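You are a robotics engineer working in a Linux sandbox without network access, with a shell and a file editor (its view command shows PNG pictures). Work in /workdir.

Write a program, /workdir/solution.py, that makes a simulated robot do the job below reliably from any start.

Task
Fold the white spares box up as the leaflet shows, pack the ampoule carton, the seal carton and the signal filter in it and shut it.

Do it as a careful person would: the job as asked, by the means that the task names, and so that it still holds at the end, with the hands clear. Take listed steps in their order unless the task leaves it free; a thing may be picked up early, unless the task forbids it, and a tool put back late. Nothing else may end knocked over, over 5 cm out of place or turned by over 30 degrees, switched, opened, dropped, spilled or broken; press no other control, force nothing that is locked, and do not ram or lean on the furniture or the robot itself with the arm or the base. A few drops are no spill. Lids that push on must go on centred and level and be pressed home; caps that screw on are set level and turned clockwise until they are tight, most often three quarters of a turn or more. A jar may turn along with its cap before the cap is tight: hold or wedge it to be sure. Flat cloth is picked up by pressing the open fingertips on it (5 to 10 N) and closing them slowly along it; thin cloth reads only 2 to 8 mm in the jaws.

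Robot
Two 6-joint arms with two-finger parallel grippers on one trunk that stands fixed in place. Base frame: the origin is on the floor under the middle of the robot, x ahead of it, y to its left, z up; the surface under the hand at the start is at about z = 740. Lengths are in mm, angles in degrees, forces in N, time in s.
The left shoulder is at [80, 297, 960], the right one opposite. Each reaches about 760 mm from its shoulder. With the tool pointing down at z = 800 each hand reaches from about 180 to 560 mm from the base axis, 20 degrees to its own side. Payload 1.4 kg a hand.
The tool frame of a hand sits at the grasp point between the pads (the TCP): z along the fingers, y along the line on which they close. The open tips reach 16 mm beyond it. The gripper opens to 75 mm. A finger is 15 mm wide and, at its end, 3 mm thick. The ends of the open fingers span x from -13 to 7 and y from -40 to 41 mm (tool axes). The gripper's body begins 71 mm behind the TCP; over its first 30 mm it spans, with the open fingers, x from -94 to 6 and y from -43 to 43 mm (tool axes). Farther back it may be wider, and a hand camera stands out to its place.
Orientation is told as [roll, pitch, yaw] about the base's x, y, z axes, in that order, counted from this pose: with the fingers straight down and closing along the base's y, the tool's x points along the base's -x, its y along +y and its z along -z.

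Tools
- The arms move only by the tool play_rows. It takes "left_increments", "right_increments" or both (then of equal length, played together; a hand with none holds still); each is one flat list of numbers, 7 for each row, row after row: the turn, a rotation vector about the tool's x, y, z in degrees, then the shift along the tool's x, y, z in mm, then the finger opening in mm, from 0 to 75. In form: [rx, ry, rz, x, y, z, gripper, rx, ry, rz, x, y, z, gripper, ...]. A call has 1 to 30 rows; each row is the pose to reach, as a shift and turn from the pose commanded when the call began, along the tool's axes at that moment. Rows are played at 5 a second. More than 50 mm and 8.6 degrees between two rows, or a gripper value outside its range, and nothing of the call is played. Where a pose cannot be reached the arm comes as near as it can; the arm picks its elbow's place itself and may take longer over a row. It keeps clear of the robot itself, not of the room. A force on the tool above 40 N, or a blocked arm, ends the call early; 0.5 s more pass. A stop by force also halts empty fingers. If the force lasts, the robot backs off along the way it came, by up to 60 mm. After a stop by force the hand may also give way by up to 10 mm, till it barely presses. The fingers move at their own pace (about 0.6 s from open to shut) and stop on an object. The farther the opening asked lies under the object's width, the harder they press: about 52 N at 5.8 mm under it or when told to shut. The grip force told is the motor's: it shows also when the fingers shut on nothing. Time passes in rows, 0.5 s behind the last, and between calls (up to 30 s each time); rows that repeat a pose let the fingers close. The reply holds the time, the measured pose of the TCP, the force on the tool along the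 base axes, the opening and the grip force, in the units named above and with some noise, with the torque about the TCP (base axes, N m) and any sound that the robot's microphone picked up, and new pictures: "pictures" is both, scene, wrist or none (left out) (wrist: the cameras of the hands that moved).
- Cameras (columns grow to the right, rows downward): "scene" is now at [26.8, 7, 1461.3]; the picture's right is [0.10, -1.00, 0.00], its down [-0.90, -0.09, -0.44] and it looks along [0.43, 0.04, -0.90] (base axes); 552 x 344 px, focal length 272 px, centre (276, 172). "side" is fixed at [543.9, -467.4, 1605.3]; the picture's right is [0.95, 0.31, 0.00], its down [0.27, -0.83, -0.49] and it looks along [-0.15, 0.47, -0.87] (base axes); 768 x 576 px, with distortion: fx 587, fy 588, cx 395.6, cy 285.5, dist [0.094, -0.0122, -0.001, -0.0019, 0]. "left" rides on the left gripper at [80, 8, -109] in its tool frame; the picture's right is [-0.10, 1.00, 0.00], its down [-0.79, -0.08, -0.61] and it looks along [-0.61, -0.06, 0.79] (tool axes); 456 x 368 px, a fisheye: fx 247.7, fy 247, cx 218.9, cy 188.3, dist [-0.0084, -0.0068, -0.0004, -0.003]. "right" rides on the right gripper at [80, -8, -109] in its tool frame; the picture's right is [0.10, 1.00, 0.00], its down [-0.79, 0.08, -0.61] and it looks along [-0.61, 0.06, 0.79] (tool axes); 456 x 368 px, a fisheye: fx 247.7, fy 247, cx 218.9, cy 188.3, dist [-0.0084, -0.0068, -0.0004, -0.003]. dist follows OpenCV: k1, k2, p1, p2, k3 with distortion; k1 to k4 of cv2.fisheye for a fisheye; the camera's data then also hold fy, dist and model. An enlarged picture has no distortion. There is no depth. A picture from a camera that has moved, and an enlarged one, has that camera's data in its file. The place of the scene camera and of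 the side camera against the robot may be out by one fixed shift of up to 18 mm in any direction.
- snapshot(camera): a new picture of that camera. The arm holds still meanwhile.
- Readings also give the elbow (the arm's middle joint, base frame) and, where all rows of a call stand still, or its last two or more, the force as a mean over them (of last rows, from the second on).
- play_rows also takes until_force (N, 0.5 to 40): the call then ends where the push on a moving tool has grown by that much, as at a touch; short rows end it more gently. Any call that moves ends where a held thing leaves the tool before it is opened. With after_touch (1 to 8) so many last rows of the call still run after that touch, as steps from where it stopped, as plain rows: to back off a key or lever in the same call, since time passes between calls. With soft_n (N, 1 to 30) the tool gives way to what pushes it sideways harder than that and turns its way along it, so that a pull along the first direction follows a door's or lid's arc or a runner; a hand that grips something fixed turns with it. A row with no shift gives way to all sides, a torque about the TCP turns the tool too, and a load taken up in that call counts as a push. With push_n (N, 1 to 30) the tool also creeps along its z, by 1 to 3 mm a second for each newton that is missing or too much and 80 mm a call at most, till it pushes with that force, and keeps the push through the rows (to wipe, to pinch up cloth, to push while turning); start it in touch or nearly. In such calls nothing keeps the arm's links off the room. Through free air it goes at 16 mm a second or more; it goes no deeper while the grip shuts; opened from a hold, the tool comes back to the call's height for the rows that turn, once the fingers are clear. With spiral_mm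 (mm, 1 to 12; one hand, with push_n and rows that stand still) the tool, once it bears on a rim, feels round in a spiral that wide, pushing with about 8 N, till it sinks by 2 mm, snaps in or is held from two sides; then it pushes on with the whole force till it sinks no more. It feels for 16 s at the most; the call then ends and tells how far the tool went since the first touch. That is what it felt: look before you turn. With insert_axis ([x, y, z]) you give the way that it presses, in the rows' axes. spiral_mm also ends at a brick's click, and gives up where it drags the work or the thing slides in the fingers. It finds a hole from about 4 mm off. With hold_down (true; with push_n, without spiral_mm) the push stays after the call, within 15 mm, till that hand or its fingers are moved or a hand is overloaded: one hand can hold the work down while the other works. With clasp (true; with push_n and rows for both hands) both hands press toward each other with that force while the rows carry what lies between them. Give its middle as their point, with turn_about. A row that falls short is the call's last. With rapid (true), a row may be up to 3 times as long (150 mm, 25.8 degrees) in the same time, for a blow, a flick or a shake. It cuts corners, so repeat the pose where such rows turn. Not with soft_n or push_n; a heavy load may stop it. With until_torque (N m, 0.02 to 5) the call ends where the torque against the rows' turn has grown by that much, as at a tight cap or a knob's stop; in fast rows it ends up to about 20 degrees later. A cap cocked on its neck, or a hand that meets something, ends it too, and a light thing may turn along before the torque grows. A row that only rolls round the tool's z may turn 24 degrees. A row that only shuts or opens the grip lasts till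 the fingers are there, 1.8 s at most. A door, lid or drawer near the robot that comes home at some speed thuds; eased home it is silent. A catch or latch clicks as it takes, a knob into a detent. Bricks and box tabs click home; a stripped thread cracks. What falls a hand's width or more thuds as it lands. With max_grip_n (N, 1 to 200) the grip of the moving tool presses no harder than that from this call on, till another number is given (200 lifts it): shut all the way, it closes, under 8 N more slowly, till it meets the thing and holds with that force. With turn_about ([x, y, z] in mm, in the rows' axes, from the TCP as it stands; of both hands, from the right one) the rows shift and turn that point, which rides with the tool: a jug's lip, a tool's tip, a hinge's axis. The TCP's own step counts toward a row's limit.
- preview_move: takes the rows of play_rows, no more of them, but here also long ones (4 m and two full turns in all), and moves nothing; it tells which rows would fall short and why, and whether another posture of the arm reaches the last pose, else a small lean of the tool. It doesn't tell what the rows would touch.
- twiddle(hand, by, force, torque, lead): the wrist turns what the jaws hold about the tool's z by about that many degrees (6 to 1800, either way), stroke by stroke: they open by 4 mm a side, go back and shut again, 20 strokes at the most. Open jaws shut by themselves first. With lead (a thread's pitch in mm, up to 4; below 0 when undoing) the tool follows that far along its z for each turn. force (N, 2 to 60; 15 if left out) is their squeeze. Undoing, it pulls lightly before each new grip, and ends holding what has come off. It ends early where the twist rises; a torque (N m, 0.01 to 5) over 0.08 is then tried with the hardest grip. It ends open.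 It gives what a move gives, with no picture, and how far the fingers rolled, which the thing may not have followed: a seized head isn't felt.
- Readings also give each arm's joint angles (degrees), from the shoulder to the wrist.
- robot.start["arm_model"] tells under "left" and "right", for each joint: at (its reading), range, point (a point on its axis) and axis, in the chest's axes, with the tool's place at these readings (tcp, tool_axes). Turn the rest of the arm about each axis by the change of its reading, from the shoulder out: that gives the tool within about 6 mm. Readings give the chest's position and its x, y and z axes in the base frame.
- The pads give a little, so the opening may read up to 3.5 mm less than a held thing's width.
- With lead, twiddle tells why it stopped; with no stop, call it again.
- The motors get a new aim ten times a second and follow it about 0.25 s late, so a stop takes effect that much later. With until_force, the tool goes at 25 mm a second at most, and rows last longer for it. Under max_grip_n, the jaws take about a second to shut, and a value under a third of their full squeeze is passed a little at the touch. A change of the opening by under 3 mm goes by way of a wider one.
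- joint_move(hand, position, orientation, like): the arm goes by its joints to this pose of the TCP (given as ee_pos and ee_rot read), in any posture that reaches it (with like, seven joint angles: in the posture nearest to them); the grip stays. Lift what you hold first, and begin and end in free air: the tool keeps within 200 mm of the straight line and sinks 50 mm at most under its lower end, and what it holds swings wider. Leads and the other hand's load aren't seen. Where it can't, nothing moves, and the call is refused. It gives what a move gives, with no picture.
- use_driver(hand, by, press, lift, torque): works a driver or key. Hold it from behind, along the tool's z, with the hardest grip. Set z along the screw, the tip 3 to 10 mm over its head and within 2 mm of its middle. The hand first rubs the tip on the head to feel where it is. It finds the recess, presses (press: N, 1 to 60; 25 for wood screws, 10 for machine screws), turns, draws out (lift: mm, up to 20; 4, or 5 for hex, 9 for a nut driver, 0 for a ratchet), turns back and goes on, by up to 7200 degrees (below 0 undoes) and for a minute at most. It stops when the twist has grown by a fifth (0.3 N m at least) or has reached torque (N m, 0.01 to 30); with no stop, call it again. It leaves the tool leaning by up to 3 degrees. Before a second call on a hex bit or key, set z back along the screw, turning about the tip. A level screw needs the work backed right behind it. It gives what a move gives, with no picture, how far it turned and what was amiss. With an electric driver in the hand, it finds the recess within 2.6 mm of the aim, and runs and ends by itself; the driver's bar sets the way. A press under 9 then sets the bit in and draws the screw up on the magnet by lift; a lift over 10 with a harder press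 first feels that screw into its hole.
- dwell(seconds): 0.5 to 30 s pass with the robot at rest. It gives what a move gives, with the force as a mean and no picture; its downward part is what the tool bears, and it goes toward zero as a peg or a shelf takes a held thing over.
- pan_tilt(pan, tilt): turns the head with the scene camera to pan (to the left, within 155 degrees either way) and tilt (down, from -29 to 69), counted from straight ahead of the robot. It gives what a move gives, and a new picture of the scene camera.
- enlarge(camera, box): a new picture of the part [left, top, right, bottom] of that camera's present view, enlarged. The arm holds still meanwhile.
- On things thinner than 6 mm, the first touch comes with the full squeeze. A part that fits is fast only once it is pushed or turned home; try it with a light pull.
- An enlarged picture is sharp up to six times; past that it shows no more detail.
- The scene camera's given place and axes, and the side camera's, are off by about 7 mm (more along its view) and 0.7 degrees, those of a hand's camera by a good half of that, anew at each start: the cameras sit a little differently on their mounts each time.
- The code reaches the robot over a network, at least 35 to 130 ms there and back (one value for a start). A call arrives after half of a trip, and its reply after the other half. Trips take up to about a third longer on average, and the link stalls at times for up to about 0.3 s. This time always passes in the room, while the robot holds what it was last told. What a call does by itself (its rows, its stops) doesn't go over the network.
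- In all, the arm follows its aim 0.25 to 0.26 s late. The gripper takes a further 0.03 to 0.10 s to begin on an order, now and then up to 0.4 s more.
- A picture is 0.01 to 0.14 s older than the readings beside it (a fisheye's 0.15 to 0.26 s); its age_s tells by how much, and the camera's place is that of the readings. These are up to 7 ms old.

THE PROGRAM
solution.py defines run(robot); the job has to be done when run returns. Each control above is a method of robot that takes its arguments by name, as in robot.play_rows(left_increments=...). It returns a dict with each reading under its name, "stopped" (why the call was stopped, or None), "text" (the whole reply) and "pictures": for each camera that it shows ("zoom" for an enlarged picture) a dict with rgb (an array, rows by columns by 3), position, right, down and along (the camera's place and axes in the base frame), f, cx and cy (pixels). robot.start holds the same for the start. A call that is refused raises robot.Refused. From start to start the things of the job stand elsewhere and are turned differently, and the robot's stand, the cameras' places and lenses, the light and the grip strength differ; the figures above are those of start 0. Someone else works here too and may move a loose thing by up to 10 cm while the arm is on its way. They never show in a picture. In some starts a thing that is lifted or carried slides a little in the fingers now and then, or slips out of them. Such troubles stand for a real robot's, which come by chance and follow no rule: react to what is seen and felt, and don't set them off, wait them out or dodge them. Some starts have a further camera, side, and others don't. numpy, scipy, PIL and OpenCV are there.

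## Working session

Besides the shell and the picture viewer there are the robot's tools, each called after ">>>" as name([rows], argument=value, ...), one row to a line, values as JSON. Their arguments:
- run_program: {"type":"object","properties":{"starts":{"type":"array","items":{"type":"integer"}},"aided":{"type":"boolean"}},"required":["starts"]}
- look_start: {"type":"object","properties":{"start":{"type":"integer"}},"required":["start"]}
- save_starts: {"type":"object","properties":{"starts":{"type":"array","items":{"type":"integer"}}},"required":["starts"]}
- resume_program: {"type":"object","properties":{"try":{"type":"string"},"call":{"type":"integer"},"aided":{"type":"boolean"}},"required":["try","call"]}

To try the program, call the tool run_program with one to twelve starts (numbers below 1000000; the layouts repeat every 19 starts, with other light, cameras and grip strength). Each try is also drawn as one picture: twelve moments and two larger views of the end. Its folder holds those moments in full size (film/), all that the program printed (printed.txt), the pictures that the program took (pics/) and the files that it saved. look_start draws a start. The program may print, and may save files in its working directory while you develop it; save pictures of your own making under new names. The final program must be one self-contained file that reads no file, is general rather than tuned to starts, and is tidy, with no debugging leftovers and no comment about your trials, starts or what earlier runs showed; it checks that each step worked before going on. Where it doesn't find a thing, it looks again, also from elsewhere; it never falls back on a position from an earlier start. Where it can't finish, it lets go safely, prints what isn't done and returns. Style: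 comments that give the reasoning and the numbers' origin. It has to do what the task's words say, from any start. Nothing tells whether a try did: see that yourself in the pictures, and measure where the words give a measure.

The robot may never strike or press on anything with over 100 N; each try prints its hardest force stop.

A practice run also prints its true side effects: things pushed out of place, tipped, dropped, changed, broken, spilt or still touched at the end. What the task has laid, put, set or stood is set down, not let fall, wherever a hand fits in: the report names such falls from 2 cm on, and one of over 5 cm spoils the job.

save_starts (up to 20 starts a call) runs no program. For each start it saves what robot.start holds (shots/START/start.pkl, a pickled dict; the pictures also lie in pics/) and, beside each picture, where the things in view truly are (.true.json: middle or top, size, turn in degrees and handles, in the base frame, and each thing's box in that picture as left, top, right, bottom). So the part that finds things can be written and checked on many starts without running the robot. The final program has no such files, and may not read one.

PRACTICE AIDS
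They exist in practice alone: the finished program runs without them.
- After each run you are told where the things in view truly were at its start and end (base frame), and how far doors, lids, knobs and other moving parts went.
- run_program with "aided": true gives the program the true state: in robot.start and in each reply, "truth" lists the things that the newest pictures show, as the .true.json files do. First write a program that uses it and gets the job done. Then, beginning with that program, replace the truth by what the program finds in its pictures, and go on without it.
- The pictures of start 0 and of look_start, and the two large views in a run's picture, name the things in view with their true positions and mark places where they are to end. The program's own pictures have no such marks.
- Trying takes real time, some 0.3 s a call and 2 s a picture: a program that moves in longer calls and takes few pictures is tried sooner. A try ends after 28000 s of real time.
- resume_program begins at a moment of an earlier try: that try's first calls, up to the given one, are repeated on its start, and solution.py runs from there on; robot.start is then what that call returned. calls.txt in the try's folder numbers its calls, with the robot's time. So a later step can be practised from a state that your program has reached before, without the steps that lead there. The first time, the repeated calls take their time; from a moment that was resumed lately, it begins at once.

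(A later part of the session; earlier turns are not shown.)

```bash
cd /workdir && cat src/job.py src/find.py
```

```text
# ---------------------------------------------------------------- seeing where things are
# Wrist roll (toward the other arm), lean to the side, lean ahead, height: wide turns make each joint's zero show.
SURVEY_POSES = [(0, 0, 0, 170), (-35, -22, 12, 110), (-70, 15, -15, 90), (-105, -20, 0, 130), (-135, 18, 15, 80),
                (-90, 25, 18, 60), (-60, -28, -12, 60), (-20, 26, -10, 110), (20, -25, 0, 70), (55, 20, 14, 90),
                (70, -15, -15, 120), (10, 0, 18, 50)]


class Sight:
    """What the robot knows of the box and what is around it, and how it looks."""

    def __init__(self, robot):
        self.rig = Rig(robot)
        self.box = self.around = self.scene = None
        self.scene_error = np.zeros(3), np.eye(3)
        self.items, self.fallen = {}, set()
        self.wary = 0       # more room (mm) that the hands ask for after a step has gone wrong

    # -- room for the hands
    def room(self, arm, pose):
        """By how much (mm) a pose is within the arm's reach and clear of the platform and the leaflet."""
        q, spare = arm.joints(pose)
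        slack = np.minimum(q - arm.limits[:, 0], arm.limits[:, 1] - q).min()
        p, R = arm.chain(q)[:2]
        points = p + HAND @ R.T
        platform = np.maximum(points[:, 0] - PLATFORM[-1, 0], points[:, 2] - PLATFORM[-1, 2]).min()
        foot = np.linalg.norm(points[:, :2] - arm.points[0, :2], axis=1).min() - 70
        tips = np.array([[0, side * (pose.gap / 2 + 3), 16] for side in (-1, 1)])
        leaflet = self.around.off_leaflet(pose.p + np.r_[HAND, tips] @ pose.R.T)
        room = min(spare - 10, 3 * slack, platform - 6, foot, leaflet)      # a degree of a joint is worth about 3 mm
        if pose.push[2] < 0:    # there must be table under a push, and the wrist counts as blocked from 3 N m on
            room = min(room, self.around.on_table(pose.p + pose.R @ pose.at), 20 * (3 - abs(arm.torques(q, pose.push, pose.at)[0][3])))
        return room

    def top_between(self, a, b, but=None):
        """The height that a fingertip must keep between two places. Beyond 65 mm aside only the hand's body can strike."""
        if self.box is None:
            return TABLE + 50
        points = np.vstack([self.box.edges()] + [item.outline() for name, item in self.items.items() if name != but])
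        way, offset = (b - a)[:2], (points - a)[:, :2]
        aside = np.linalg.norm(offset - np.clip(offset @ way / (way @ way + 1), 0, 1)[:, None] * way, axis=1)
        return max(TABLE, (points[:, 2] - np.interp(aside, [65, 75, 130, 140], [0, 55, 55, 300])).max())

    def fly(self, arm, pose):
        """An empty hand, over everything, to a pose in free air."""
        self.rig.travel(arm, pose, max(self.top_between(arm.goal.p, pose.p) + 50, TABLE + 100))

    def park(self, *arms):
        for arm in arms or self.rig.arms:
            if not arm.in_step or np.linalg.norm(arm.goal.p - arm.park().p) > 1:
                self.fly(arm, arm.park())

    def watch(self, arm, point):
        """Stand a hand aside, with its camera looking at a point where the other hand is to work."""
        R = tool_axes([0.25, -arm.side, -0.6], UP)
        poses = [Pose(np.array([x, point[1] + arm.side * aside, TABLE + 170]), R, 75) for aside in (340, 300) for x in (300, 340)]
        pose = next((pose for pose in poses if self.room(arm, pose) > 5), arm.park())
        if np.linalg.norm(pose.p - arm.goal.p) > 30:
            self.fly(arm, pose)

    # -- the first look round
    def scene_view(self, point=None, width=0):
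        """A picture of the scene camera, or one enlarged to this width (mm) around a point."""
        if point is None:
            view = View(self.rig.call('snapshot', camera='scene')['pictures']['scene'], (2, 0.15))
        else:
            middle, half = self.scene.project(point), np.array([0.5, 0.33]) * width * self.scene.f / np.linalg.norm(point - self.scene.p)
            size = self.scene.rgb.shape[1::-1]
            corners = np.r_[middle - half, middle + half].clip(0, size * 2).astype(int).tolist()
            view = View(self.rig.call('enlarge', camera='scene', box=corners)['pictures']['zoom'], (2, 0.15))
        view.p, view.R = view.p + self.scene_error[0], self.scene_error[1] @ view.R
        return self.rig.covered(view, 3)

    def survey(self):
        """Find the blank, the table and the leaflet. The blank, whose size is known, sets the scene camera right."""
        self.park()
        for pan, tilt in ((0, 62), (0, 55), (12, 60), (-12, 60)):
            self.rig.call('pan_tilt', pan=pan, tilt=tilt)
            self.scene = view = self.scene_view()
            p, R, view.doubt = view.p, view.R, (12, 0.7)
            box = find_blank(view)
            if box is not None:
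                with suppress(Trouble):
                    self.around, self.box = Surroundings(view, box), box
                    self.scene_error = view.p - p, view.R @ R.T
                    log('survey', box.o, box.yaw, 'leaflet', self.around.foot, 'edge', self.around.table[:, 0, 0].min(), T())  # DEV
                    return
        raise Trouble('the blank and the leaflet were not found')

    def sighting(self, arm, roll, aside, ahead, height, spread):
        """Where the hand's camera truly is in one pose, by a picture of the flat blank. None if that cannot be told."""
        outline = self.box.edges()[EDGE_BEYOND < 0][::3]
        R = rv([arm.side * aside, ahead, 0]) @ rv([0, 0, arm.side * roll]) @ DOWN
        choices = [Pose(np.array([x, arm.side * y, TABLE + height]), R, 0) for x in (270, 310, 350, 390) for y in range(-120, 301, 60)]

        def in_view(pose):
            p, axes = arm.camera(pose.p, pose.R, arm.error)
            d = (outline - p) @ axes
            return np.sum((abs(d[:, 0]) < 0.9 * d[:, 2]) & (abs(d[:, 1] + 0.15 * d[:, 2]) < 0.6 * d[:, 2]))

        pose = next((pose for pose in sorted(choices, key=in_view, reverse=True) if self.room(arm, pose) > 15), None)
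        if pose is None:
            return None
        self.rig.travel(arm, pose, TABLE + 60)
        self.rig.rest()
        view = self.rig.hand_view(arm, (25, 4), margin=10)
        with suppress(ValueError):      # no edge in view
            aim(view, self.box, spread)
            information, _ = fit([view], self.box, reaches=(20, 14, 10, 6, 4, 3, 2, 2))
            shown, due = support(view, self.box, reach=0.5)
            if due > 80 and shown > 0.7 * due:      # where the blank juts out over the pale floor, its edges do not show
                return arm.q, arm.weight, view.p, view.R, information

    def calibrate(self, arm):
        """Learn an arm's errors. That holds only if the blank lay still meanwhile."""
        for _ in range(3):
            sightings, arm.error = [], np.zeros(len(UNKNOWN))
            for pose in SURVEY_POSES:
                sighting = self.sighting(arm, *pose, spread=6 if len(sightings) > 3 else 13)
                if sighting is not None:
                    sightings.append(sighting)
                    misses = arm.calibrate(sightings)
            log('cal', arm.name, len(sightings), misses, 't%.0f' % Count.clock, T())  # DEV
            self.park(arm)
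            before = self.box
            self.search({})
            if self.box.distance(before) < 6 and len(sightings) >= 7:
                return
        raise Trouble('the %s arm could not be calibrated' % arm.name)

    # -- keeping track of the box
    def match(self, views, loose):
        """Fit the box to these views. It may have slid by 3 cm under the hands."""
        keep(self, views, loose)  # DEV
        box = likeliest(views, self.box, loose, 32, 6)
        folds = {name: 2 for name in NAMES[1:] if abs(box.angle[name]) > 3} | dict.fromkeys(loose, 6)
        _, error = fit(views, box, place=(4, 1.5), tilt=(0.8, 0.2), folds=folds, reaches=(7, 5, 3, 2, 2))
        seen(box, views, error)  # DEV
        counts = [np.sum([support(view, box, only, 1) for view in views], 0) for only in (None, ~moving_with(loose))]
        if not any(due > 50 and shown > 0.5 * due for shown, due in counts):
            raise Trouble('the box is not where it was thought to be')
        self.box = box

    def look(self, arm, loose={}):
        """Bring the box's place and creases up to date, for the sake of one hand."""
        rig = self.rig
        rig.rest()
        # What error this arm has left is put on the box, so that it cancels when the hand reaches for it.
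        self.match([rig.hand_view(arm, (0.3, 0.1)), rig.hand_view(rig.other(arm), (3, 0.5)), self.scene_view(self.box(0, 50, 30), 620)], loose)

    def search(self, loose):
        """Find the box anew, with the arms out of the way. Someone may have moved it by 10 cm."""
        view = self.scene_view()
        for _ in range(3):
            self.box = likeliest([view], self.box, loose, 120, 24)
            with suppress(Trouble):
                close = self.scene_view(self.box(0, 50, 30), 700)
                close.doubt = (0, 0)
                return self.match([close], loose)
        raise Trouble('the box was not found')

    # -- finding the items
    def note(self, view, name):
        """An item as a view shows it, or None."""
        item = find_item(view, name, self.around, self.items, name in self.fallen)
        if item is not None:
            self.items[name] = item
            noted(item)  # DEV
        return item

    def spot(self, arm, name):
        self.rig.rest()
        return self.note(self.rig.hand_view(arm, (0, 0)), name)

    def locate(self, name):
        """Find an item: where it was, where the scene picture has its colour, then with each hand from several places."""
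        def by_scene(places):
            return any(self.note(self.scene_view(p, 260), name) for p in places)

        def by_hand(arm, places):
            for x, y in places:
                p = np.array([x, arm.side * y, TABLE + 190.0])
                self.fly(arm, arm.eased(Pose(p, DOWN, 75).raised(max(0, self.top_between(p, p) + 50 - p[2]))))
                if self.spot(arm, name):
                    return True
            self.park(arm)

        self.park()
        known, corner = [self.items.pop(name).p] if name in self.items else [], [(250, 520)]        # which a parked hand hides
        if not (by_scene(known) or any(by_hand(arm, corner) for arm in self.rig.arms for p in known if arm.side * p[1] > 400)
                or by_scene(item_guesses(self.scene_view(), name, self.around))
                or any(by_hand(arm, places) for places in (corner, [(230, 430), (350, 360), (230, 230), (350, 180), (230, 40)]) for arm in self.rig.arms)):
            raise Trouble('the %s was not found' % name)


# ---------------------------------------------------------------- finding things in the scene picture
GRID = 3.0       # mm per cell of the table's map
MAP = np.dstack(np.meshgrid(np.arange(60, 800, GRID), np.arange(-680, 680, GRID), [TABLE], indexing='ij')).reshape(-1, 454, 3)


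def logs(view):
    """The picture as logarithms, which take the light's level out: brightness, blue against red, green against red."""
    r, g, b = np.log(view.rgb.astype(np.float32) + 4).transpose(2, 0, 1)
    return np.dstack([(r + g + b) / 3, b - r, g - r])


def table_map(view):
    """The same laid out on the table, and where it shows."""
    pixel = view.project(MAP + CARD * UP)
    shown = view.shows(pixel.reshape(-1, 2)).reshape(MAP.shape[:2])
    return *sample(cv2.GaussianBlur(logs(view), (0, 0), 0.7), pixel).transpose(2, 0, 1), shown


def stencil(outlines, yaw):
    """Outlines (mm), turned and drawn at the map's scale about the middle of a square."""
    shape = np.zeros((201, 201), np.uint8)
    for outline in outlines:
        cells = np.array(outline) @ rv([0, 0, yaw])[:2, :2].T / GRID + 100
        cv2.fillPoly(shape, [np.round(cells[:, ::-1]).astype(np.int32)], 1)
    return shape


def best_match(image, plus, minus):
    """Where on the map the mean under one stencil most exceeds that under another, and by how much."""
    padded = cv2.copyMakeBorder(image.astype(np.float32), *[100] * 4, cv2.BORDER_CONSTANT, value=0)
    score = cv2.matchTemplate(padded, (plus / plus.sum() - minus / minus.sum()).astype(np.float32), cv2.TM_CCORR)
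    return score.max(), MAP[np.unravel_index(score.argmax(), score.shape)]


def whiteness(view):
    """On the map: 0.5 for white card, -0.5 for the table, 0 where it is hidden."""
    bright, blue, _, shown = table_map(view)
    middle = shown & (abs(MAP[..., 1]) < 450) & (MAP[..., 0] > 230) & (MAP[..., 0] < 520)   # table and blank, little else
    dull, full = np.percentile((bright + blue)[middle], [30, 85])
    return np.where(shown, np.clip((bright + blue - dull) / (full - dull), 0, 1) - 0.5, 0)


def blank_guesses(view):
    """Places of the flat blank, best first: white within its outline and not white just outside."""
    white, guesses = whiteness(view), []
    for yaw in range(0, 360, 3):
        shape = stencil([np.subtract(outline, [0, 70]) for _, _, _, outline in PANELS.values()], yaw)
        score, p = best_match(white, shape, cv2.dilate(shape, np.ones((11, 11), np.uint8)) - shape)
        guesses.append((score, Box(*(p - rv([0, 0, yaw]) @ [0, 70, 0])[:2], yaw)))
    peaks = [g for k, g in enumerate(guesses) if g[0] >= max(guesses[k - 1][0], guesses[(k + 1) % len(guesses)][0])]
    return [box for _, box in sorted(peaks, key=lambda g: -g[0])[:4]]


def find_blank(view):
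    """The flat blank in a scene picture, or None. The camera's pose is corrected by it."""
    p, R = view.p, view.R
    for box in blank_guesses(view):
        view.p, view.R = p, R
        fit([view], box, place=(30, 5), reaches=(6, 5, 4, 3, 2, 2))
        shown, due = support(view, box, reach=0.5)
        if due > 200 and shown > 0.8 * due:
            return box
    view.p, view.R = p, R
    return None


def rectangle(x0, x1, y0, y1):
    return [(x0, y0), (x1, y0), (x1, y1), (x0, y1)]


class Surroundings:
    """The table, as far as it shows, and the leaflet: an A3 card that leans back by 26 degrees."""

    def __init__(self, view, box):
        _, blue, green, shown = table_map(view)
        covered = inside(cv2.convexHull(box.edges()[:, :2].astype(np.float32))[:, 0], MAP[..., :2].reshape(-1, 2)).reshape(shown.shape)
        # The wood is redder than the card in any light; wall, floor and leaflet are not.
        brown = shown & (blue < np.median(blue[covered & shown]) - 0.2) & (green < np.median(green[covered & shown]) - 0.09)
        brown = cv2.morphologyEx(brown.astype(np.uint8), cv2.MORPH_OPEN, np.ones((7, 7), np.uint8)).astype(bool)
        labels = cv2.connectedComponents((brown | covered).astype(np.uint8))[1]
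        # The robot's platform may hide the near edge, but there is table under the blank's middle part.
        self.table = cv2.convexHull(np.r_[MAP[brown & (labels == labels[covered][0])], box.footing()][:, :2].astype(np.float32))
        # The leaflet's foot: no wood beyond it, wood before it and to both sides.
        known = shown & ~cv2.dilate(covered.astype(np.uint8), np.ones((3, 3), np.uint8)).astype(bool)
        bare = (0.5 - brown) * known * (MAP[..., 0] > box.o[0])
        card, wood = [rectangle(0, 40, -210, 210)], [rectangle(-24, -3, -210, 210), rectangle(-24, 40, 222, 260), rectangle(-24, 40, -260, -222)]
        matches = [(*best_match(bare, stencil(card, yaw), stencil(wood, yaw)), yaw) for yaw in range(-30, 31)]
        score, self.foot, yaw = max(matches, key=lambda match: match[0])
        self.R = rv([0, 0, yaw])
        if DEBUG: print(score)  # DEV
        if score < 0.6:
            raise Trouble('the leaflet was not found')

    def on_table(self, p):
        """How far a point lies within the table's edge."""
        return cv2.pointPolygonTest(self.table, (float(p[0]), float(p[1])), True)

    def off_leaflet(self, points):
        """How far the nearest of these points is from the leaflet."""
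        depth, across, height = ((points - self.foot) @ self.R).T
        return np.max([height * sin(26) - depth * cos(26), abs(across) - 210, height - 265], 0).min()


# Length and width, in the order of packing. All three are 20 mm high.
ITEMS = {'ampoule carton': (92, 48), 'seal carton': (62, 42), 'signal filter': (94, 30)}
ITEM_HEIGHT = 20.0


@dataclass
class Item:
    name: str
    p: np.ndarray       # its middle
    yaw: float          # of its length
    height: float = ITEM_HEIGHT     # or its width, if it has fallen on its side

    def outline(self, more=0.0):
        """Points round its top, with room for the fingers at its long sides if more is given."""
        length, width = ITEMS[self.name]
        around = [(x, y) for x in (-1, -0.5, 0, 0.5, 1) for y in (-1, 0, 1)]
        points = [(x * length / 2, y * (width / 2 + more * (abs(x) < 0.6)), self.height / 2) for x, y in around]
        return self.p + np.array(points) @ rv(UP * self.yaw).T


def item_colour(name, bright, blue, green):
    """How much of an item's colour there is; 0 is about half way from the table to it.

    Blue against red is about 0 for white and black, -0.45 for the table, 0.85 for the blue carton and -1.3 for the orange.
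    """
    if name == 'ampoule carton':
        return blue - 0.3
    if name == 'seal carton':
        return np.minimum(-0.8 - blue, 2 * (-0.38 - green))
    return np.min([np.percentile(bright, 65) - 0.45 - bright, 2 * (blue + 0.22), 0.7 - blue], 0)     # a shadow is dark too, but brown


def item_guesses(view, name, around):
    """Where the table has most of an item's colour. Its coloured rim is only a pixel wide here, too little for a fit."""
    *colours, shown = table_map(view)
    score = cv2.GaussianBlur(((item_colour(name, *colours) + 0.1).clip(0) * shown).astype(np.float32), (0, 0), 15 / GRID)
    peaks = np.argwhere((score == cv2.dilate(score, np.ones((31, 31), np.uint8))) & (score > 0.01))
    places = [MAP[i, j] for i, j in sorted(peaks, key=lambda ij: -score[ij[0], ij[1]])]
    return [p for p in places if around.on_table(p) > -10 and around.off_leaflet(p[None]) > 0][:3]


def item_shape(view, name, contour, height):
    """The item whose outline is most like this patch of the picture, and by how much (mm) they differ."""
    ways, yaws, z = np.arange(0, 180, 5), np.arange(0, 180.0)[:, None], TABLE + height / 2
    normals = np.column_stack([cos(ways), sin(ways)])
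    # A carton's label leaves only a rim of its colour; of the filter only the black body, 70 mm long, counts.
    (length, width), contour = ((70, 30), contour) if name == 'signal filter' else (ITEMS[name], cv2.convexHull(contour)[:, 0])
    width, rounding = (width, 21) if height == ITEM_HEIGHT else (ITEM_HEIGHT, 15)
    outline = view.on_level(contour, z)
    corner, sight = outline[:, :2].min(0) - 5, outline.mean(0) - view.p
    if not 30 < np.ptp(outline, axis=0).max() < 150:
        return np.inf, None
    # Rounding the patch off takes away the filter's two sockets, which are dark in some lights and bright in others.
    patch = cv2.fillPoly(np.zeros((160, 160), np.uint8), [np.round(outline[:, :2] - corner).astype(np.int32)], 1)
    patch = cv2.morphologyEx(patch, cv2.MORPH_OPEN, cv2.getStructuringElement(cv2.MORPH_ELLIPSE, (rounding, rounding)))
    if not patch.any():
        return np.inf, None
    # Seen askew, a block looks like its footprint smeared along the line of sight. Compare the widths in all directions.
    reach = (np.argwhere(patch)[:, ::-1] + corner) @ normals.T
    widths = np.ptp(reach, axis=0) - abs(normals @ sight[:2] * height / sight[2])
    misses = widths - rounding - (length - rounding) * abs(cos(ways - yaws)) - (width - rounding) * abs(sin(ways - yaws))
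    best = misses.std(1).argmin()
    middle = np.linalg.lstsq(normals, (reach.max(0) + reach.min(0)) / 2, rcond=None)[0]
    return np.hypot(misses[best].std(), misses[best].mean() / 2), Item(name, np.r_[middle, z], yaws[best, 0], height)


def find_item(view, name, around, items={}, fallen=False):
    """The patch on the table that has an item's colour and outline, or None. `items` tells where all were last seen.

    Several shades are tried, as lights differ, and several bridges (pixels) over the breaks that labels and letters make.
    """
    colour = item_colour(name, *cv2.GaussianBlur(logs(view), (0, 0), 0.8).transpose(2, 0, 1))
    found = []
    for least, bridge in product((-0.12, 0, 0.12, 0.25, 0.4), (3, 13, 29)):
        mask = cv2.morphologyEx((colour > least).astype(np.uint8), cv2.MORPH_CLOSE, np.ones((bridge, bridge), np.uint8))
        contours = [c[:, 0] for c in cv2.findContours(mask, cv2.RETR_LIST, cv2.CHAIN_APPROX_NONE)[0] if len(c) > 40 and view.shows(c[:, 0]).mean() > 0.5]
        found += [item_shape(view, name, c, height) for c in contours for height in (ITEM_HEIGHT, ITEMS[name][1])[:1 + fallen]]

    def moved(item):
        return np.linalg.norm(item.p - items.get(name, item).p)

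    def possible(item):
        """The robot's platform is as black as the filter, and in a dim light so is the blue carton."""
        return (moved(item) < 120 and item.p[0] > PLATFORM[-1, 0] + 25 and around.on_table(item.p) > -60 and around.off_leaflet(item.p[None]) > 0
                and view.shows(view.project(item.p + 8 * grid((1, 1), (1, 1), (0, 1)))).all()
                and all(np.linalg.norm(item.p - other.p) > 20 for other in items.values() if other.name != name))

    found = [(miss + moved(item) / 30, item) for miss, item in found if miss < 5 and possible(item)]
    if DEBUG: print('      ', name, [(round(m, 1), *i.p[:2].round()) for m, i in found])  # DEV
    return min(found, key=lambda pair: pair[0])[1] if found else None
DEBUG = False  # DEV
```

```bash
cd /workdir && cat src/steps.py src/fold.py
```

```text
# ---------------------------------------------------------------- the leaflet's steps
def across(box, v, h, tilt, gap, finger=0, push=(0, 0), u=0):
    """A hand that closes along v, its camera toward the robot and its wrist tilted toward the lid's end of the box.

    At (v, h) is the fingertip on the lid's side (finger=1) or that on the front's (-1); push is along v and upward.
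    """
    R = tool_axes(box.R @ [0, -sin(tilt), -cos(tilt)], -box.flip * box.R[:, 0])
    return touching(box(box.flip * u, v, h), R, gap, [0, box.flip * finger * gap / 2, 16], box.R @ [0, *push])


def ear_pose(box, arm, name, angle, height, gap):
    """The hand on an ear; at 90 degrees its camera is toward the robot.

    It holds the ear 43 mm out and by its upper edge only, or the finger's broad side would jam between ear and side.
    """
    su, sv = np.sign(PANELS[name][1])
    p = box.copy(**{name: angle}).point(name, su * 141, sv * 121)
    p[2] = TABLE + height
    pose = Pose(p, rv(UP * su * sv * (angle - 90)) @ tool_axes(-UP, -box.flip * box.R[:, 0]), gap)
    # The wrist's roll may not reach to where the swing begins. There the jaws stay a little open and one finger pushes.
    roll = arm.joints(pose)[0][5]
    short = (roll - np.clip(roll, arm.limits[5, 0] + 4, arm.limits[5, 1] - 4)) * (angle < 90)
    return pose.but(R=rv(-short * arm.sense[5] * pose.R[:, 2]) @ pose.R, gap=max(gap, 10 + abs(short) if abs(short) > 4 else 0))


class Job(Creaser):
    @property
    def hands(self):
        """The arm at the front wall's end of the box, and that at the lid's."""
        return self.rig.arms[::-self.box.flip]

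    def prepare(self):
        self.survey()
        for arm in self.rig.arms:
            self.calibrate(arm)
        self.clear_table()

    def raise_sides(self):
        """First the side that is easier to reach: it is then the handle to move the box by.

        They must rest upright. On a side that leans out the ears stick up, and the inner wall cannot pass them.
        """
        poses = partial(self.crease_poses, self.box)
        self.creases(sorted(SIDES, key=lambda side: -self.roomiest(poses, self.crease_options(side))[1]), 88)

    # -- ears
    def fold_ear(self, arm, name, hold):
        """Take an ear between the pads and swing it to 158 degrees. Held there, it sets so that it rests at about 90."""
        rig, now = self.rig, self.box.angle[name]
        pose = partial(ear_pose, self.box.copy(**{PANELS[name][0]: 88}), arm, name)     # the pads draw the side upright
        rig.must(arm, *[ear_pose(self.box, arm, name, now, height, 55 if now < 45 else 40) for height in (95, 72, 50)])
        rig.must(arm, *[pose(angle, 50, 0) for angle in np.linspace(now, 158, 24)], spin=42)
        hand(self, name, arm)  # DEV
        held = arm.gap > 1.1        # card between the pads reads 2 mm
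        rig.call('dwell', seconds=hold if held else 0.5)
        rig.must(arm, *[pose(angle, 50, 0) for angle in np.arange(150, 85, -8)], *[pose(86, height, 30) for height in (50, 50, 110)], spin=42)
        if not held:
            raise Trouble('the ear was missed')
        self.box.angle[name] = 90

    def fold_ears(self, end, least):
        """One hand holds the box down by its other end. An ear counts as in only if the hand's camera has seen it so."""
        names = [end + ' ear-', end + ' ear+'][::self.box.flip]
        arm, holder = self.hands[::1 if end == 'front' else -1]
        loose = {name: (-51, 120 if self.box.angle[name] > 20 else 20) for name in names if self.box.angle[name] < least}

        def holding(box):
            if end == 'front':
                return across(box, 170, CARD, 15, 0, push=(0, -15))
            return across(box, *((-78, 51) if box.angle['front'] > 70 else (-155, CARD)), -25, 0, push=(0, -15))

        def action():
            self.arrange(lambda box: [(holder, holding(box))] + [(arm, ear_pose(box, arm, name, angle, height, 30))
                                                                 for name in loose for angle, height in ((0, 95), (90, 50), (158, 50))], at_home=True)
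            self.park(arm)
            self.press(holder, holding(self.box))
            for name in list(loose):
                self.fly(arm, ear_pose(self.box, arm, name, self.box.angle[name], 95, 55))
                self.look(arm, {name: loose[name]})
                if self.box.angle[name] < least:
                    loose[name] = -51, 120
                    self.fold_ear(arm, name, 5 if end == 'front' else 10)
                    self.look(arm, {name: loose[name]})
                if self.box.angle[name] >= least:
                    del loose[name]
            self.park(arm)
            self.release(holder)

        self.attempt(action, lambda: not loose, loose, tries=5)

    def turn_ears_in(self):
        self.fold_ears('front', 74)
        self.fold_ears('back', 84)      # with less, the back wall rides on the ears' lower edges and jams

    # -- the double front wall
    @staticmethod
    def side_grip(box, tip, gap):
        """The hand on the near side, with the box tipped up by this angle about the far side's foot."""
        turn, foot = rv(tip * box.flip * box.R[:, 1]), box(101.5 * box.flip, 0, 0)
        return Pose(foot + turn @ (box(-103 * box.flip, -20, 36) - foot), turn @ tool_axes(-UP, box.R[:, 1]), gap)

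    @staticmethod
    def rolling(box):
        """The way of one fingertip: up behind the front wall, over the inner wall and down with it.

        The other finger follows on the outside of the front wall and keeps it up. The pushes are what a crease takes.
        """
        arc = [(-81.5 - 80 * cos(t), 80 * sin(t), -35, gap, (push * sin(t), push * cos(t)))
               for t, gap, push in ((14, 0, 0), (30, 0, 3), (45, 0, 3), (60, 0, 3), (75, 75, 3))]
        over = [(-81, 85, -35, 75, (4, 0)), (-62, 77, -32, 75, (4, -3)), (-47, 61, -28, 60, (2, -5)), (-43, 44, -24, 45, (0, -6)),
                (-48, 28, -8, 38, (0, -5)), (-53, 14, 10, 32, (0, -3))]
        if box.angle['inner'] > 25:     # it has been rolled before and is curled: the following finger has to set it up
            arc, over[:3] = [(-125, 60, -50, 60, (0, 0))], [(-100, 68, -50, 60, (0, 0)), (-46, 68, -50, 60, (6, 0)), (-44, 58, -38, 52, (4, -4))]
        return [across(box, v, h, tilt, gap, 1 + 3 / max(gap, 3), push, -20) for v, h, tilt, gap, push in arc + over]

    def latch(self, arm):
        """The two tabs stand on the base, short of their slots. Rolling the pinched wall lifts them over and sinks them."""
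        rig, box, heard = self.rig, self.box, self.rig.clicks

        def pinch(tilt, width, gap, press=2):
            pose = across(box, -83 + width / 2, 33, tilt, gap, u=-20)
            return touching(pose.p + pose.R @ TIP, pose.R, gap, [0, 0, -2], -press * UP)

        for _ in range(3):
            rig.must(arm, pinch(10, 20, 0), pinch(10, 20, 0), spin=15, max_grip_n=25)
            rig.must(arm, pinch(2, 14, 0), pinch(-4, 10, 0), pinch(-4, 10, 0), spin=15)
            hand(self, 'lift', arm)  # DEV
            if arm.gap < 6:     # less than two walls
                raise Trouble('the inner wall got away')
            rig.must(arm, pinch(0, 10, 0), pinch(0, 10, 0), spin=15, max_grip_n=200)
            for _ in range(2):
                if arm.gap > 9.6:       # wider than two walls with the ears between: take a new bite
                    rig.must(arm, *[pinch(tilt, 10, arm.gap + 4) for tilt in (0, 5)], *[pinch(tilt, 10, 0) for tilt in (5, 5, 5, -2, -2)], spin=15)
            hand(self, 'full', arm)  # DEV
            for tilt in (5, 10, 14, 17, 19):
                rig.must(arm, pinch(tilt, 10, 0, 12), spin=15)
                if rig.clicks >= heard + 2:
                    break
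            hand(self, 'sunk %d' % tilt, arm)  # DEV
            rig.must(arm, *[pinch(0, 10, 22)] * 3, spin=15)
            if rig.clicks >= heard + 2:
                break
        rig.must(arm, across(box, -76, 80, 0, 22, u=-20))

    def roll_front(self):
        rig, (arm, helper), heard = self.rig, self.hands, self.rig.clicks

        def holding(box):
            return across(box, 46, CARD, 40, 0, push=(0, -20), u=-25)

        def wedge(box, v, h):
            """Off a steeper finger the wall would slide, and take the box along."""
            return across(box, v, h, -50, 0, u=-20)

        def action():
            self.arrange(lambda box: [(helper, self.side_grip(box, tip, 40)) for tip in (0, 16)] + [(helper, holding(box)), (arm, wedge(box, -205, 10))]
                         + [(arm, pose) for pose in self.rolling(box)[-6::5]], at_home=True)
            self.park(helper)
            self.fly(arm, wedge(self.box, -205, 40))
            self.look(arm, loose)
            if self.box.angle['inner'] <= 25:       # the other hand tips the box up by a side, so that a fingertip gets under the wall
                grip = partial(self.side_grip, self.box)
                rig.must(arm, wedge(self.box, -205, 10))
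                self.fly(helper, grip(0, 40).raised(50))
                rig.must(helper, grip(0, 40), grip(0, 0))
                rig.must(helper, grip(16, 0), grip(16, 0))
                hand(self, 'lifted', helper)  # DEV
                rig.must(arm, *[wedge(self.box, -160, 8)] * 2)
                hand(self, 'under', arm)  # DEV
                rig.must(helper, grip(3, 0), grip(3, 40), grip(0, 40).raised(70))
                hand(self, 'off', arm)  # DEV
            self.press(helper, holding(self.box))
            self.look(arm, loose or {'front': (0, 30)})
            if self.box.angle['front'] < 3.5:
                raise Trouble('the fingertip did not get under the front wall')
            *path, down, last = self.rolling(self.box)
            loose.update(front=(0, 100), top=(0, 30, 30), inner=(0, 60, 60))
            self.box = self.box.copy(front=50, top=30, inner=60)        # about as it springs back unless it latches
            for pose in path:
                rig.must(arm, pose, speed=60)
            rig.must(arm, down, down, speed=60)
            for more in (6, 12):        # the ears may have to be wedged aside
                hand(self, 'rolled', arm, down.at)  # DEV
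                if arm.point(down.at)[2] < TABLE + 34:
                    break
                rig.must(arm, *[down.but(push=down.push - more * UP)] * 3)
            rig.must(arm, last, speed=60)
            hand(self, 'last', arm, last.at)  # DEV
            self.latch(arm)
            self.release(helper)
            if rig.clicks == heard:
                raise Trouble('the tabs did not click home')
            self.watch(helper, self.box(0, -30, 0))
            self.box = self.box.copy(front=90, top=82, inner=98)
            self.look(arm, {'front': (0, 100)})

        loose = {}
        self.attempt(action, lambda: rig.clicks > heard and self.box.angle['front'] > 84, loose, tries=5)
        self.box = self.box.copy(top=82, inner=98)

    # -- the lid
    def crease_lid(self):
        """Wings and flap can only be creased while the lid lies on the table. The far wing first: it is near the leaflet."""
        self.creases(['wing+', 'wing-'][::self.box.flip], 92)
        self.creases(['flap'], 58)

    @staticmethod
    def flap_grip(box, back, gap, pull=0):
        """The hand on the flap with the back wall at this angle. The flap unbends by about a third of that."""
        bent = box.copy(back=back, flap=box.angle['flap'] - back / 3)
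        pose = across(box, 0, 0, 90 - back - bent.angle['flap'], gap)
        return Pose(bent.point('flap', 0, 312.7), pose.R, gap, pull * unit(bent.point('lid', 0, 282.7) - box(0, 81.5, 0)), np.zeros(3))

    @staticmethod
    def pushing_up(box):
        """A fingertip goes in under the lid and pushes the back wall up, with what its crease (0.3 N m) and friction take."""
        path = []
        for angle in (12, 20, 30, 45, 60, 75, 90):
            force, drag = min(angle / 60, 1) * 300 * sin(angle) / 33, 0.5 * (angle < 90)
            push = force * (-sin(angle) - drag * cos(angle)), force * (cos(angle) - drag * sin(angle))
            path.append(across(box, 84 + 33 * cos(angle) / sin(angle), 28 + angle / 18, 58, 0, push=push))
        return path

    def raise_back(self):
        rig, (holder, arm) = self.rig, self.hands

        def holding(box):
            return across(box, 10, CARD, -25, 0, push=(0, -20))

        def action():
            self.arrange(lambda box: [(holder, holding(box)), (arm, across(box, 310, 26, 55, 0)), (arm, self.pushing_up(box)[-1]),
                                      (arm, self.flap_grip(box.copy(flap=58), 55, 0, 8))], at_home=True)
            self.park(holder)
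            self.fly(arm, across(self.box, 340, 90, 40, 30))
            self.look(arm)
            box = self.box
            self.press(holder, holding(box))
            if box.angle['back'] < 12:      # lift the lid by its flap till the crease keeps it off the table
                grip = self.flap_grip(box, box.angle['back'], 30)
                rig.must(arm, grip.but(p=grip.p - 45 * grip.R[:, 2]), grip, grip.but(gap=0))
                rig.must(arm, *[self.flap_grip(box, back, 0, 8) for back in (15, 25, 40, 55, 55, 55)], spin=30)
                hand(self, 'swing', arm)  # DEV
                rig.must(arm, self.flap_grip(box, 40, 0, 3), self.flap_grip(box, 25, 0))
                rig.must(arm, arm.goal.but(gap=40), arm.goal.but(gap=40, p=arm.goal.p - 50 * arm.goal.R[:, 2]))
                hand(self, 'off', arm)  # DEV
            rig.must(arm, across(box, 330, 110, 40, 0), across(box, 310, 26, 55, 0), speed=160)
            path = self.pushing_up(box)
            for pose in path:
                rig.must(arm, pose, speed=50)
            hand(self, 'up', arm)  # DEV
            rig.call('dwell', seconds=10)
            rig.must(arm, *[pose.but(push=pose.push / 3) for pose in path[-2:2:-1]], across(box, 290, 40, 58, 0), speed=70)
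            self.release(holder)
            self.box = box.copy(back=45, lid=15)
            self.look(holder, {'back': (0, 80), 'lid': (-4, 40)})

        self.fold_ears('back', 82)
        self.attempt(action, lambda: self.box.angle['back'] > 33, {'back': (0, 80), 'lid': (-4, 40)})

    # -- packing
    def place_for(self, box, name):
        """The cartons lie side by side and the filter across their ends, clear of wings and flap and with room for the fingers."""
        u, v, turn = {'ampoule carton': (24, -28, 0), 'seal carton': (24, 33, 0), 'signal filter': (-58, 0, 90)}[name]
        return Item(name, box(box.flip * u, 4 + box.flip * v, CARD + ITEM_HEIGHT / 2), box.yaw + turn)

    def places_inside(self, name):
        """An item's own place and the free ones near it, if need be at the cost of the places of those still to come."""
        own, taken = self.place_for(self.box, name), self.others(name)
        kept = [self.place_for(self.box, item.name).outline(8) for item in self.items.values() if item.name != name and not self.packed(item)]
        places = [Item(name, own.p + self.box.R @ [du, dv, 0], own.yaw + turn) for du, dv in grid((110, 10), (84, 6)) for turn in (0, 90)]
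< truncated lines 273-367 >
...x, -125, 120, 38), on_lid(box, 110))
            hand(self, 'off', arm)  # DEV

        def action():
            clamped = opening() > 20 or heights[-1] > 57        # else the flap is in, and the lid has only sprung up a little
            if clamped:
                tuck()
            else:
                self.fly(arm, on_lid(self.box, 110))
            box = self.box
            rig.must(arm, on_lid(box, 75), on_lid(box, 66, 2), speed=60)
            rig.insist({arm: on_lid(box, 51.5, 3)})
            hand(self, 'pressed', arm)  # DEV
            heights.append(height(arm, 0))
            if heights[-1] > 57:
                raise Trouble('the lid did not go down')
            rig.call('dwell', seconds=15)       # the creases set
            if clamped:
                clamp.trim = np.zeros(3)
                drawn = clamp.goal.but(p=clamp.goal.p - 25 * clamp.goal.R[:, 2])
                rig.must(clamp, drawn.raised(0), drawn.raised(80))
            arm.trim = np.zeros(3)
            rig.must(arm, on_lid(box, 56), on_lid(box, 90), speed=30)
            rig.must(arm, before(box, -170).raised(60))
            self.watch(clamp, box(0, 0, 0))
            rig.call('dwell', seconds=5)
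            self.box = box.copy(back=88, lid=93, flap=86)
            self.look(arm, loose)
            # The rim of the open box has much the same edges as the shut lid, but then the things in it show.
            view = self.scene_view(self.box(0, 0, 20), 300)
            if any(find_item(view, name, self.around) for name in ITEMS):
                self.box = self.box.copy(back=55, lid=55, flap=60)
                self.look(arm, loose | {'lid': (8, 75)})

        # It is shut if the fingertip has felt the lid at the walls' height, and the lid is seen to have stayed down.
        loose, heights = {'back': (34, 91), 'lid': (8, 96), 'flap': (2, 92)}, [np.inf]
        self.attempt(action, lambda: heights[-1] < 57 and opening() < 6, loose, tries=5)


def run(robot):
    job = Job(robot)
    steps = [('finding things', job.prepare), ('the sides', job.raise_sides), ('the ears', job.turn_ears_in), ('the front wall', job.roll_front),
             ('the wings and the flap', job.crease_lid), ('the back wall', job.raise_back), ('packing', job.pack), ('shutting', job.shut)]
    for k, (_, step) in enumerate(steps):
        try:
            step()
        except Trouble as trouble:
            print('Not done: %s (%s).' % (', '.join(what for what, _ in steps[k:]), trouble))
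            break
    with suppress(Trouble):
        job.stand_clear()


# ---------------------------------------------------------------- folding a panel that lies on the table
def panel_length(name):
    _, at, way, outline = PANELS[name]
    return max(np.dot(np.subtract(corner, at), way) for corner in outline)


class Astride:
    """Poses of a hand that stands astride a crease: one fingertip on the parent panel, the other beyond the panel."""

    def __init__(self, box, name, along, turned):
        _, at, way, _ = PANELS[name]
        self.inward = -box.R @ [*way, 0]
        self.normal = box.R[:, 2]
        self.axis = np.cross(self.normal, self.inward)
        self.crease = box(*at, 0) + along * self.axis
        self.upright = tool_axes(-self.normal, turned * self.axis)
        self.inner = np.sign(self.upright[:, 1] @ self.inward)

    def pose(self, place, height, lean, gap, press=0, shove=0, share=0, outer=False, twist=0):
        """The inner fingertip's back (or the outer one's pad) at this distance inside the crease and this height.

        The hand leans inward, presses down and shoves inward; `share` of that goes through the outer fingertip.
        """
        at = [0, self.inner * (-gap / 2 if outer else gap / 2 + 3), 16]
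        R = rv(twist * self.normal) @ rv(lean * self.axis) @ self.upright
        pose = touching(self.crease + place * self.inward + height * self.normal, R, gap, at, shove * self.inward - press * UP)
        return pose.but(at=np.array([0, self.inner * (gap / 2 + 1.5) * (1 - 2 * share), 16]))

    def measured(self, arm, outer=False):
        d = arm.point([0, self.inner * (-arm.gap / 2 if outer else arm.gap / 2 + 3), 16]) - self.crease
        return d @ self.inward, d @ self.normal, np.degrees(np.arcsin(-arm.R[:, 2] @ self.inward))


def squeeze_gap(length, place, lean, angle):
    """The gap at which the outer finger holds a panel at this angle, the inner fingertip's back standing at `place`."""
    inner = place * cos(lean) - 3 * sin(lean) - 3
    if angle - lean < 90:       # the pad bears on the panel's edge
        return inner + length * cos(angle - lean) + 1.5 * sin(lean) + 1.5 * sin(angle - lean)
    return ((place - 3 * cos(lean)) * sin(angle) + 3 * sin(lean) * cos(angle) + 1.5 * cos(angle) + 1.5) / sin(angle - lean)


class Creaser(Mover):
    def land(self, arm, astride, place, lean, press, share=0):
        """Set the open hand down, the inner fingertip at this place. Tells where it got to."""
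        rig = self.rig
        rig.must(arm, astride.pose(place, 14, lean, 75), astride.pose(place, 9, lean, 75), speed=60)
        rig.settle(arm)
        rig.must(arm, astride.pose(place, CARD, lean, 75), astride.pose(place, CARD, lean, 75, 6, 0, share),
                 astride.pose(place, CARD, lean, 75, press, 3, share), speed=40)
        arm.trim = np.zeros(3)
        state(self, 'land %.1f' % place, arm, astride, self.name)  # DEV
        return astride.measured(arm)[0]

    def pinch(self, arm, astride, name, squeeze):
        """Land astride a low panel and close on its edge, by steps so that the jaws do not strike it."""
        length, now = panel_length(name), self.box.angle[name]
        # At -2.3 degrees the outer fingertip is on the table while the inner one is on the card.
        lean, share = (-2.5, 0.4) if now < 5 else (-1, 0)
        place = self.land(arm, astride, (67.5 if now < 3 else 70.5) - length * cos(now), lean, 26, share)
        # A step ends at most 4 mm past the edge; with more, the limit on the squeeze makes it waver and the edge slips.
        # The outer fingertip sticks to the table with up to 7 N as if it had met the edge; twisting the hand a little frees it.
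        twists = (6, 0, -6, 0) if share else (0.1, -0.1, 0)
        for step in range(6):
            gap = min(71.5, squeeze_gap(length, place, lean, now) + 2) - 3.2 * step
            self.rig.play({arm: [astride.pose(place, CARD, lean, gap, 26, 3, 0.8 * share, twist=t) for t in twists]}, max_grip_n=squeeze)
            state(self, ' shut %.1f' % gap, arm, astride, name)  # DEV
            if arm.grip > (5 if step else 8.5):
                return place, lean
        if now < 30:        # a steeper panel gives way instead
            raise Trouble('the jaws found no edge')
        return place, lean

    def prise(self, arm, astride, name, firmness):
        """Raise a panel that lies flat or nearly so: pinch its edge against the parent panel and lean the hand over.

        The edge meets the pad too squarely to slide on it, so friction lifts it, and the fingers only keep hold of it.
        """
        length, now = panel_length(name), self.box.angle[name]
        place, first = self.pinch(arm, astride, name, 15)
        depth = length * sin(now - first) - place * sin(first)
        leans = np.linspace(first, 29, 23)
        gaps = np.array([squeeze_gap(length, place, lean, lean + np.degrees(np.arcsin((depth + place * sin(lean)) / length))) for lean in leans])
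        # The jaws keep ahead of the edge, the less so the more the press itself, acting askew, closes them.
        gaps = np.minimum.accumulate(np.minimum(arm.gap + gaps - gaps[0] - firmness * np.interp(leans, [0, 12, 30], [2.8, 2.2, 1]), arm.goal.gap))
        if not self.rig.play({arm: [astride.pose(place, CARD, lean, gap, 28 - lean / 5, 5) for lean, gap in zip(leans[1:], gaps[1:])]}):
            raise Trouble('the pinch was stopped')
        state(self, ' roll %.1f' % arm.goal.gap, arm, astride, name)  # DEV

    def coax(self, arm, astride, name):
        """Raise a panel that stands a little: pinch it and twist the hand to and fro about the inner fingertip.

        While the pad slides along the edge, friction no longer keeps the edge from climbing it.
        """
        length, now = panel_length(name), self.box.angle[name]
        place, lean = self.pinch(arm, astride, name, 12)
        upright = arm.gap - length * (cos(now) - cos(85))
        for _ in range(8):
            gap = max(upright - 3, arm.gap - (7 if arm.grip > 5 else 10))
            rows = [astride.pose(place, CARD, lean, arm.gap, 25, 3, twist=13 * t).but(gap=gap) for t in (0.5, 1, 0.5, 0, -0.5, -1, -0.5, 0)]
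            if not self.rig.play({arm: rows}):
                raise Trouble('the pinch was stopped')
            state(self, ' twist %.1f' % gap, arm, astride, name)  # DEV
            if arm.gap < upright:
                break

    def let_go(self, arm, astride):
        """Open by steps with the inner fingertip still down, so that the spring of the card cannot throw the blank."""
        place, _, lean = astride.measured(arm)
        opening = [astride.pose(place, CARD, lean, min(75, arm.gap + more), press) for more, press in ((8, 16), (20, 14), (35, 12), (75, 8))]
        self.rig.play({arm: opening + self.rig.line(opening[-1], astride.pose(place, CARD, 8, 75, 8), astride.pose(place, 12, 4, 75))},
                      max_grip_n=200)

    def fold_on(self, arm, astride, name, angle):
        """Fold a panel that is already raised farther, to this angle if it goes."""
        rig, length, now = self.rig, panel_length(name), self.box.angle[name]
        place = self.land(arm, astride, min(length + 8, 74 - length * cos(now) - 1.5 * sin(now)), 1, 22)
        poses = [arm.goal]
        for fold in np.arange(now, angle + 0.5):
            # From 120 degrees on the outer fingertip rides on the panel, at three quarters of its length.
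            ridden = np.degrees(np.arctan2(0.75 * length * sin(fold), place - 3 + 0.75 * length * cos(fold)))
            lean = min(np.clip((fold - 80) * 0.65, 2, 33), ridden)
            gap = max(0, squeeze_gap(length, place, lean, fold) - 1.5)
            pose = astride.pose(place, CARD, lean, gap, 24 - lean / 5, np.interp(fold, [now, now + 30, 140], [2, 5, 3]),
                                np.interp(fold, [70, 130, 170], [0, 0.35, 0.85]))
            if gap < poses[-1].gap - 3.2:
                poses.append(pose)
        rows = rig.line(*poses, pose.but(gap=poses[-1].gap), spin=30)
        if not rig.play({arm: rows + rows[-1:] * 3}, max_grip_n=30):
            raise Trouble('the fold was stopped')
        if name in SIDES:       # their ears keep them from being folded far, but a crease also sets with time
            rig.call('dwell', seconds=12)
        state(self, ' fold %.0f gap %.1f' % (angle, arm.goal.gap), arm, astride, name)  # DEV

    def crease_options(self, name):
        """Which hand, where along the crease, and which way round. The hand on that end of the box comes first."""
        alongs = {'side': (0, -35, 35, -55, 55), 'wing': (0, -15, 15), 'flap': (0,)}[name[:4]]
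        arms = self.rig.arms[::self.box.flip][::-1 if name in SIDES else 1]
        return [(name, arm, along, turned) for arm in arms for along in alongs for turned in (1, -1)]

    @staticmethod
    def crease_poses(box, name, arm, along, turned):
        astride, length = Astride(box, name, along, turned), panel_length(name)
        yield arm, astride.pose(length + 5, CARD, 33, 5, 17, 3, 0.6)
        yield arm, astride.pose(66 - length, CARD, -2.5, 75, 25, 3, 0.4)
        yield arm, astride.pose(66 - length, CARD, 29, 55, 22, 5)
        for twist in (-13, 13):
            yield arm, astride.pose(74 - length, CARD, -1, 65, 25, 3, twist=twist)
        yield arm, astride.pose(15, 55, 0, 75)

    def unknown(self, name):
        """The creases that folding this one may change. When a side is folded far over, the base bends its ears outward."""
        ears = [end + ' ear' + name[-1] for end in ('front', 'back') if name in SIDES and self.box.angle[name] >= 36]
        return {name: (0, 110)} | dict.fromkeys(ears, (-51, 0))

    @staticmethod
    def least(name, rest):
        """What will do in the end. A side's ears may keep it from being folded far enough, but it is drawn upright with them later."""
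        return rest - (7 if name in SIDES else 3)

    def crease(self, name, rest):
        """Fold a flat panel over so far that it springs back to rest at this angle: it keeps 0.6 of what exceeds 15 degrees."""
        over, options, option, idle, enough = 15 + rest / 0.6, self.crease_options(name), None, 0, rest - 3
        self.name = name  # DEV
        for _ in range(20):
            if self.box.angle[name] > enough:
                break
            # The pinches make the blank wander.
            if option is None or self.roomiest(partial(self.crease_poses, self.box), [option])[1] < -4 or self.fits(self.box) < -12:
                option = _, arm, along, turned = self.arrange(self.crease_poses, options)
                log('crease', name, arm.name, along, turned, 'room %.0f' % self.roomiest(partial(self.crease_poses, self.box), [option])[1])  # DEV
                astride = Astride(self.box, name, along, turned)
                self.watch(self.rig.other(arm), astride.crease)
                self.fly(arm, astride.pose(15, 55, 0, 75))
                self.look(arm)
            now, astride = self.box.angle[name], Astride(self.box, name, along, turned)
            try:
                # Where a try brought nothing, the next goes another way about it.
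                if now < (8 if idle % 2 else 13) or 13 <= now < 25 and idle % 2:
                    self.prise(arm, astride, name, (1, 0.65, 1.3)[idle % 3])
                elif now < 36:
                    self.coax(arm, astride, name)
                else:
                    self.fold_on(arm, astride, name, over)
                self.let_go(arm, astride)
            except Trouble:
                log('trouble')  # DEV
                self.withdraw(arm)
                option, self.wary = None, min(self.wary + 3, 16)
            self.look(arm, self.unknown(name))
            idle = idle + 1 if self.box.angle[name] < min(now + 2.5, 36) else 0
            if idle % 4 == 3 and len(options) > 2:
                options, option = [other for other in options if other[1:] != (arm, along, turned)], None
            if now >= 0.7 * rest:
                over = min(165 if name in SIDES else 175, over + (rest - self.box.angle[name]) / 0.6)
                enough = max(enough - 1, self.least(name, rest))

    def creases(self, names, rest):
        for name in names:
            self.attempt(partial(self.crease, name, rest), lambda: self.box.angle[name] > self.least(name, rest), {name: (0, 110)}, tries=4)
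```

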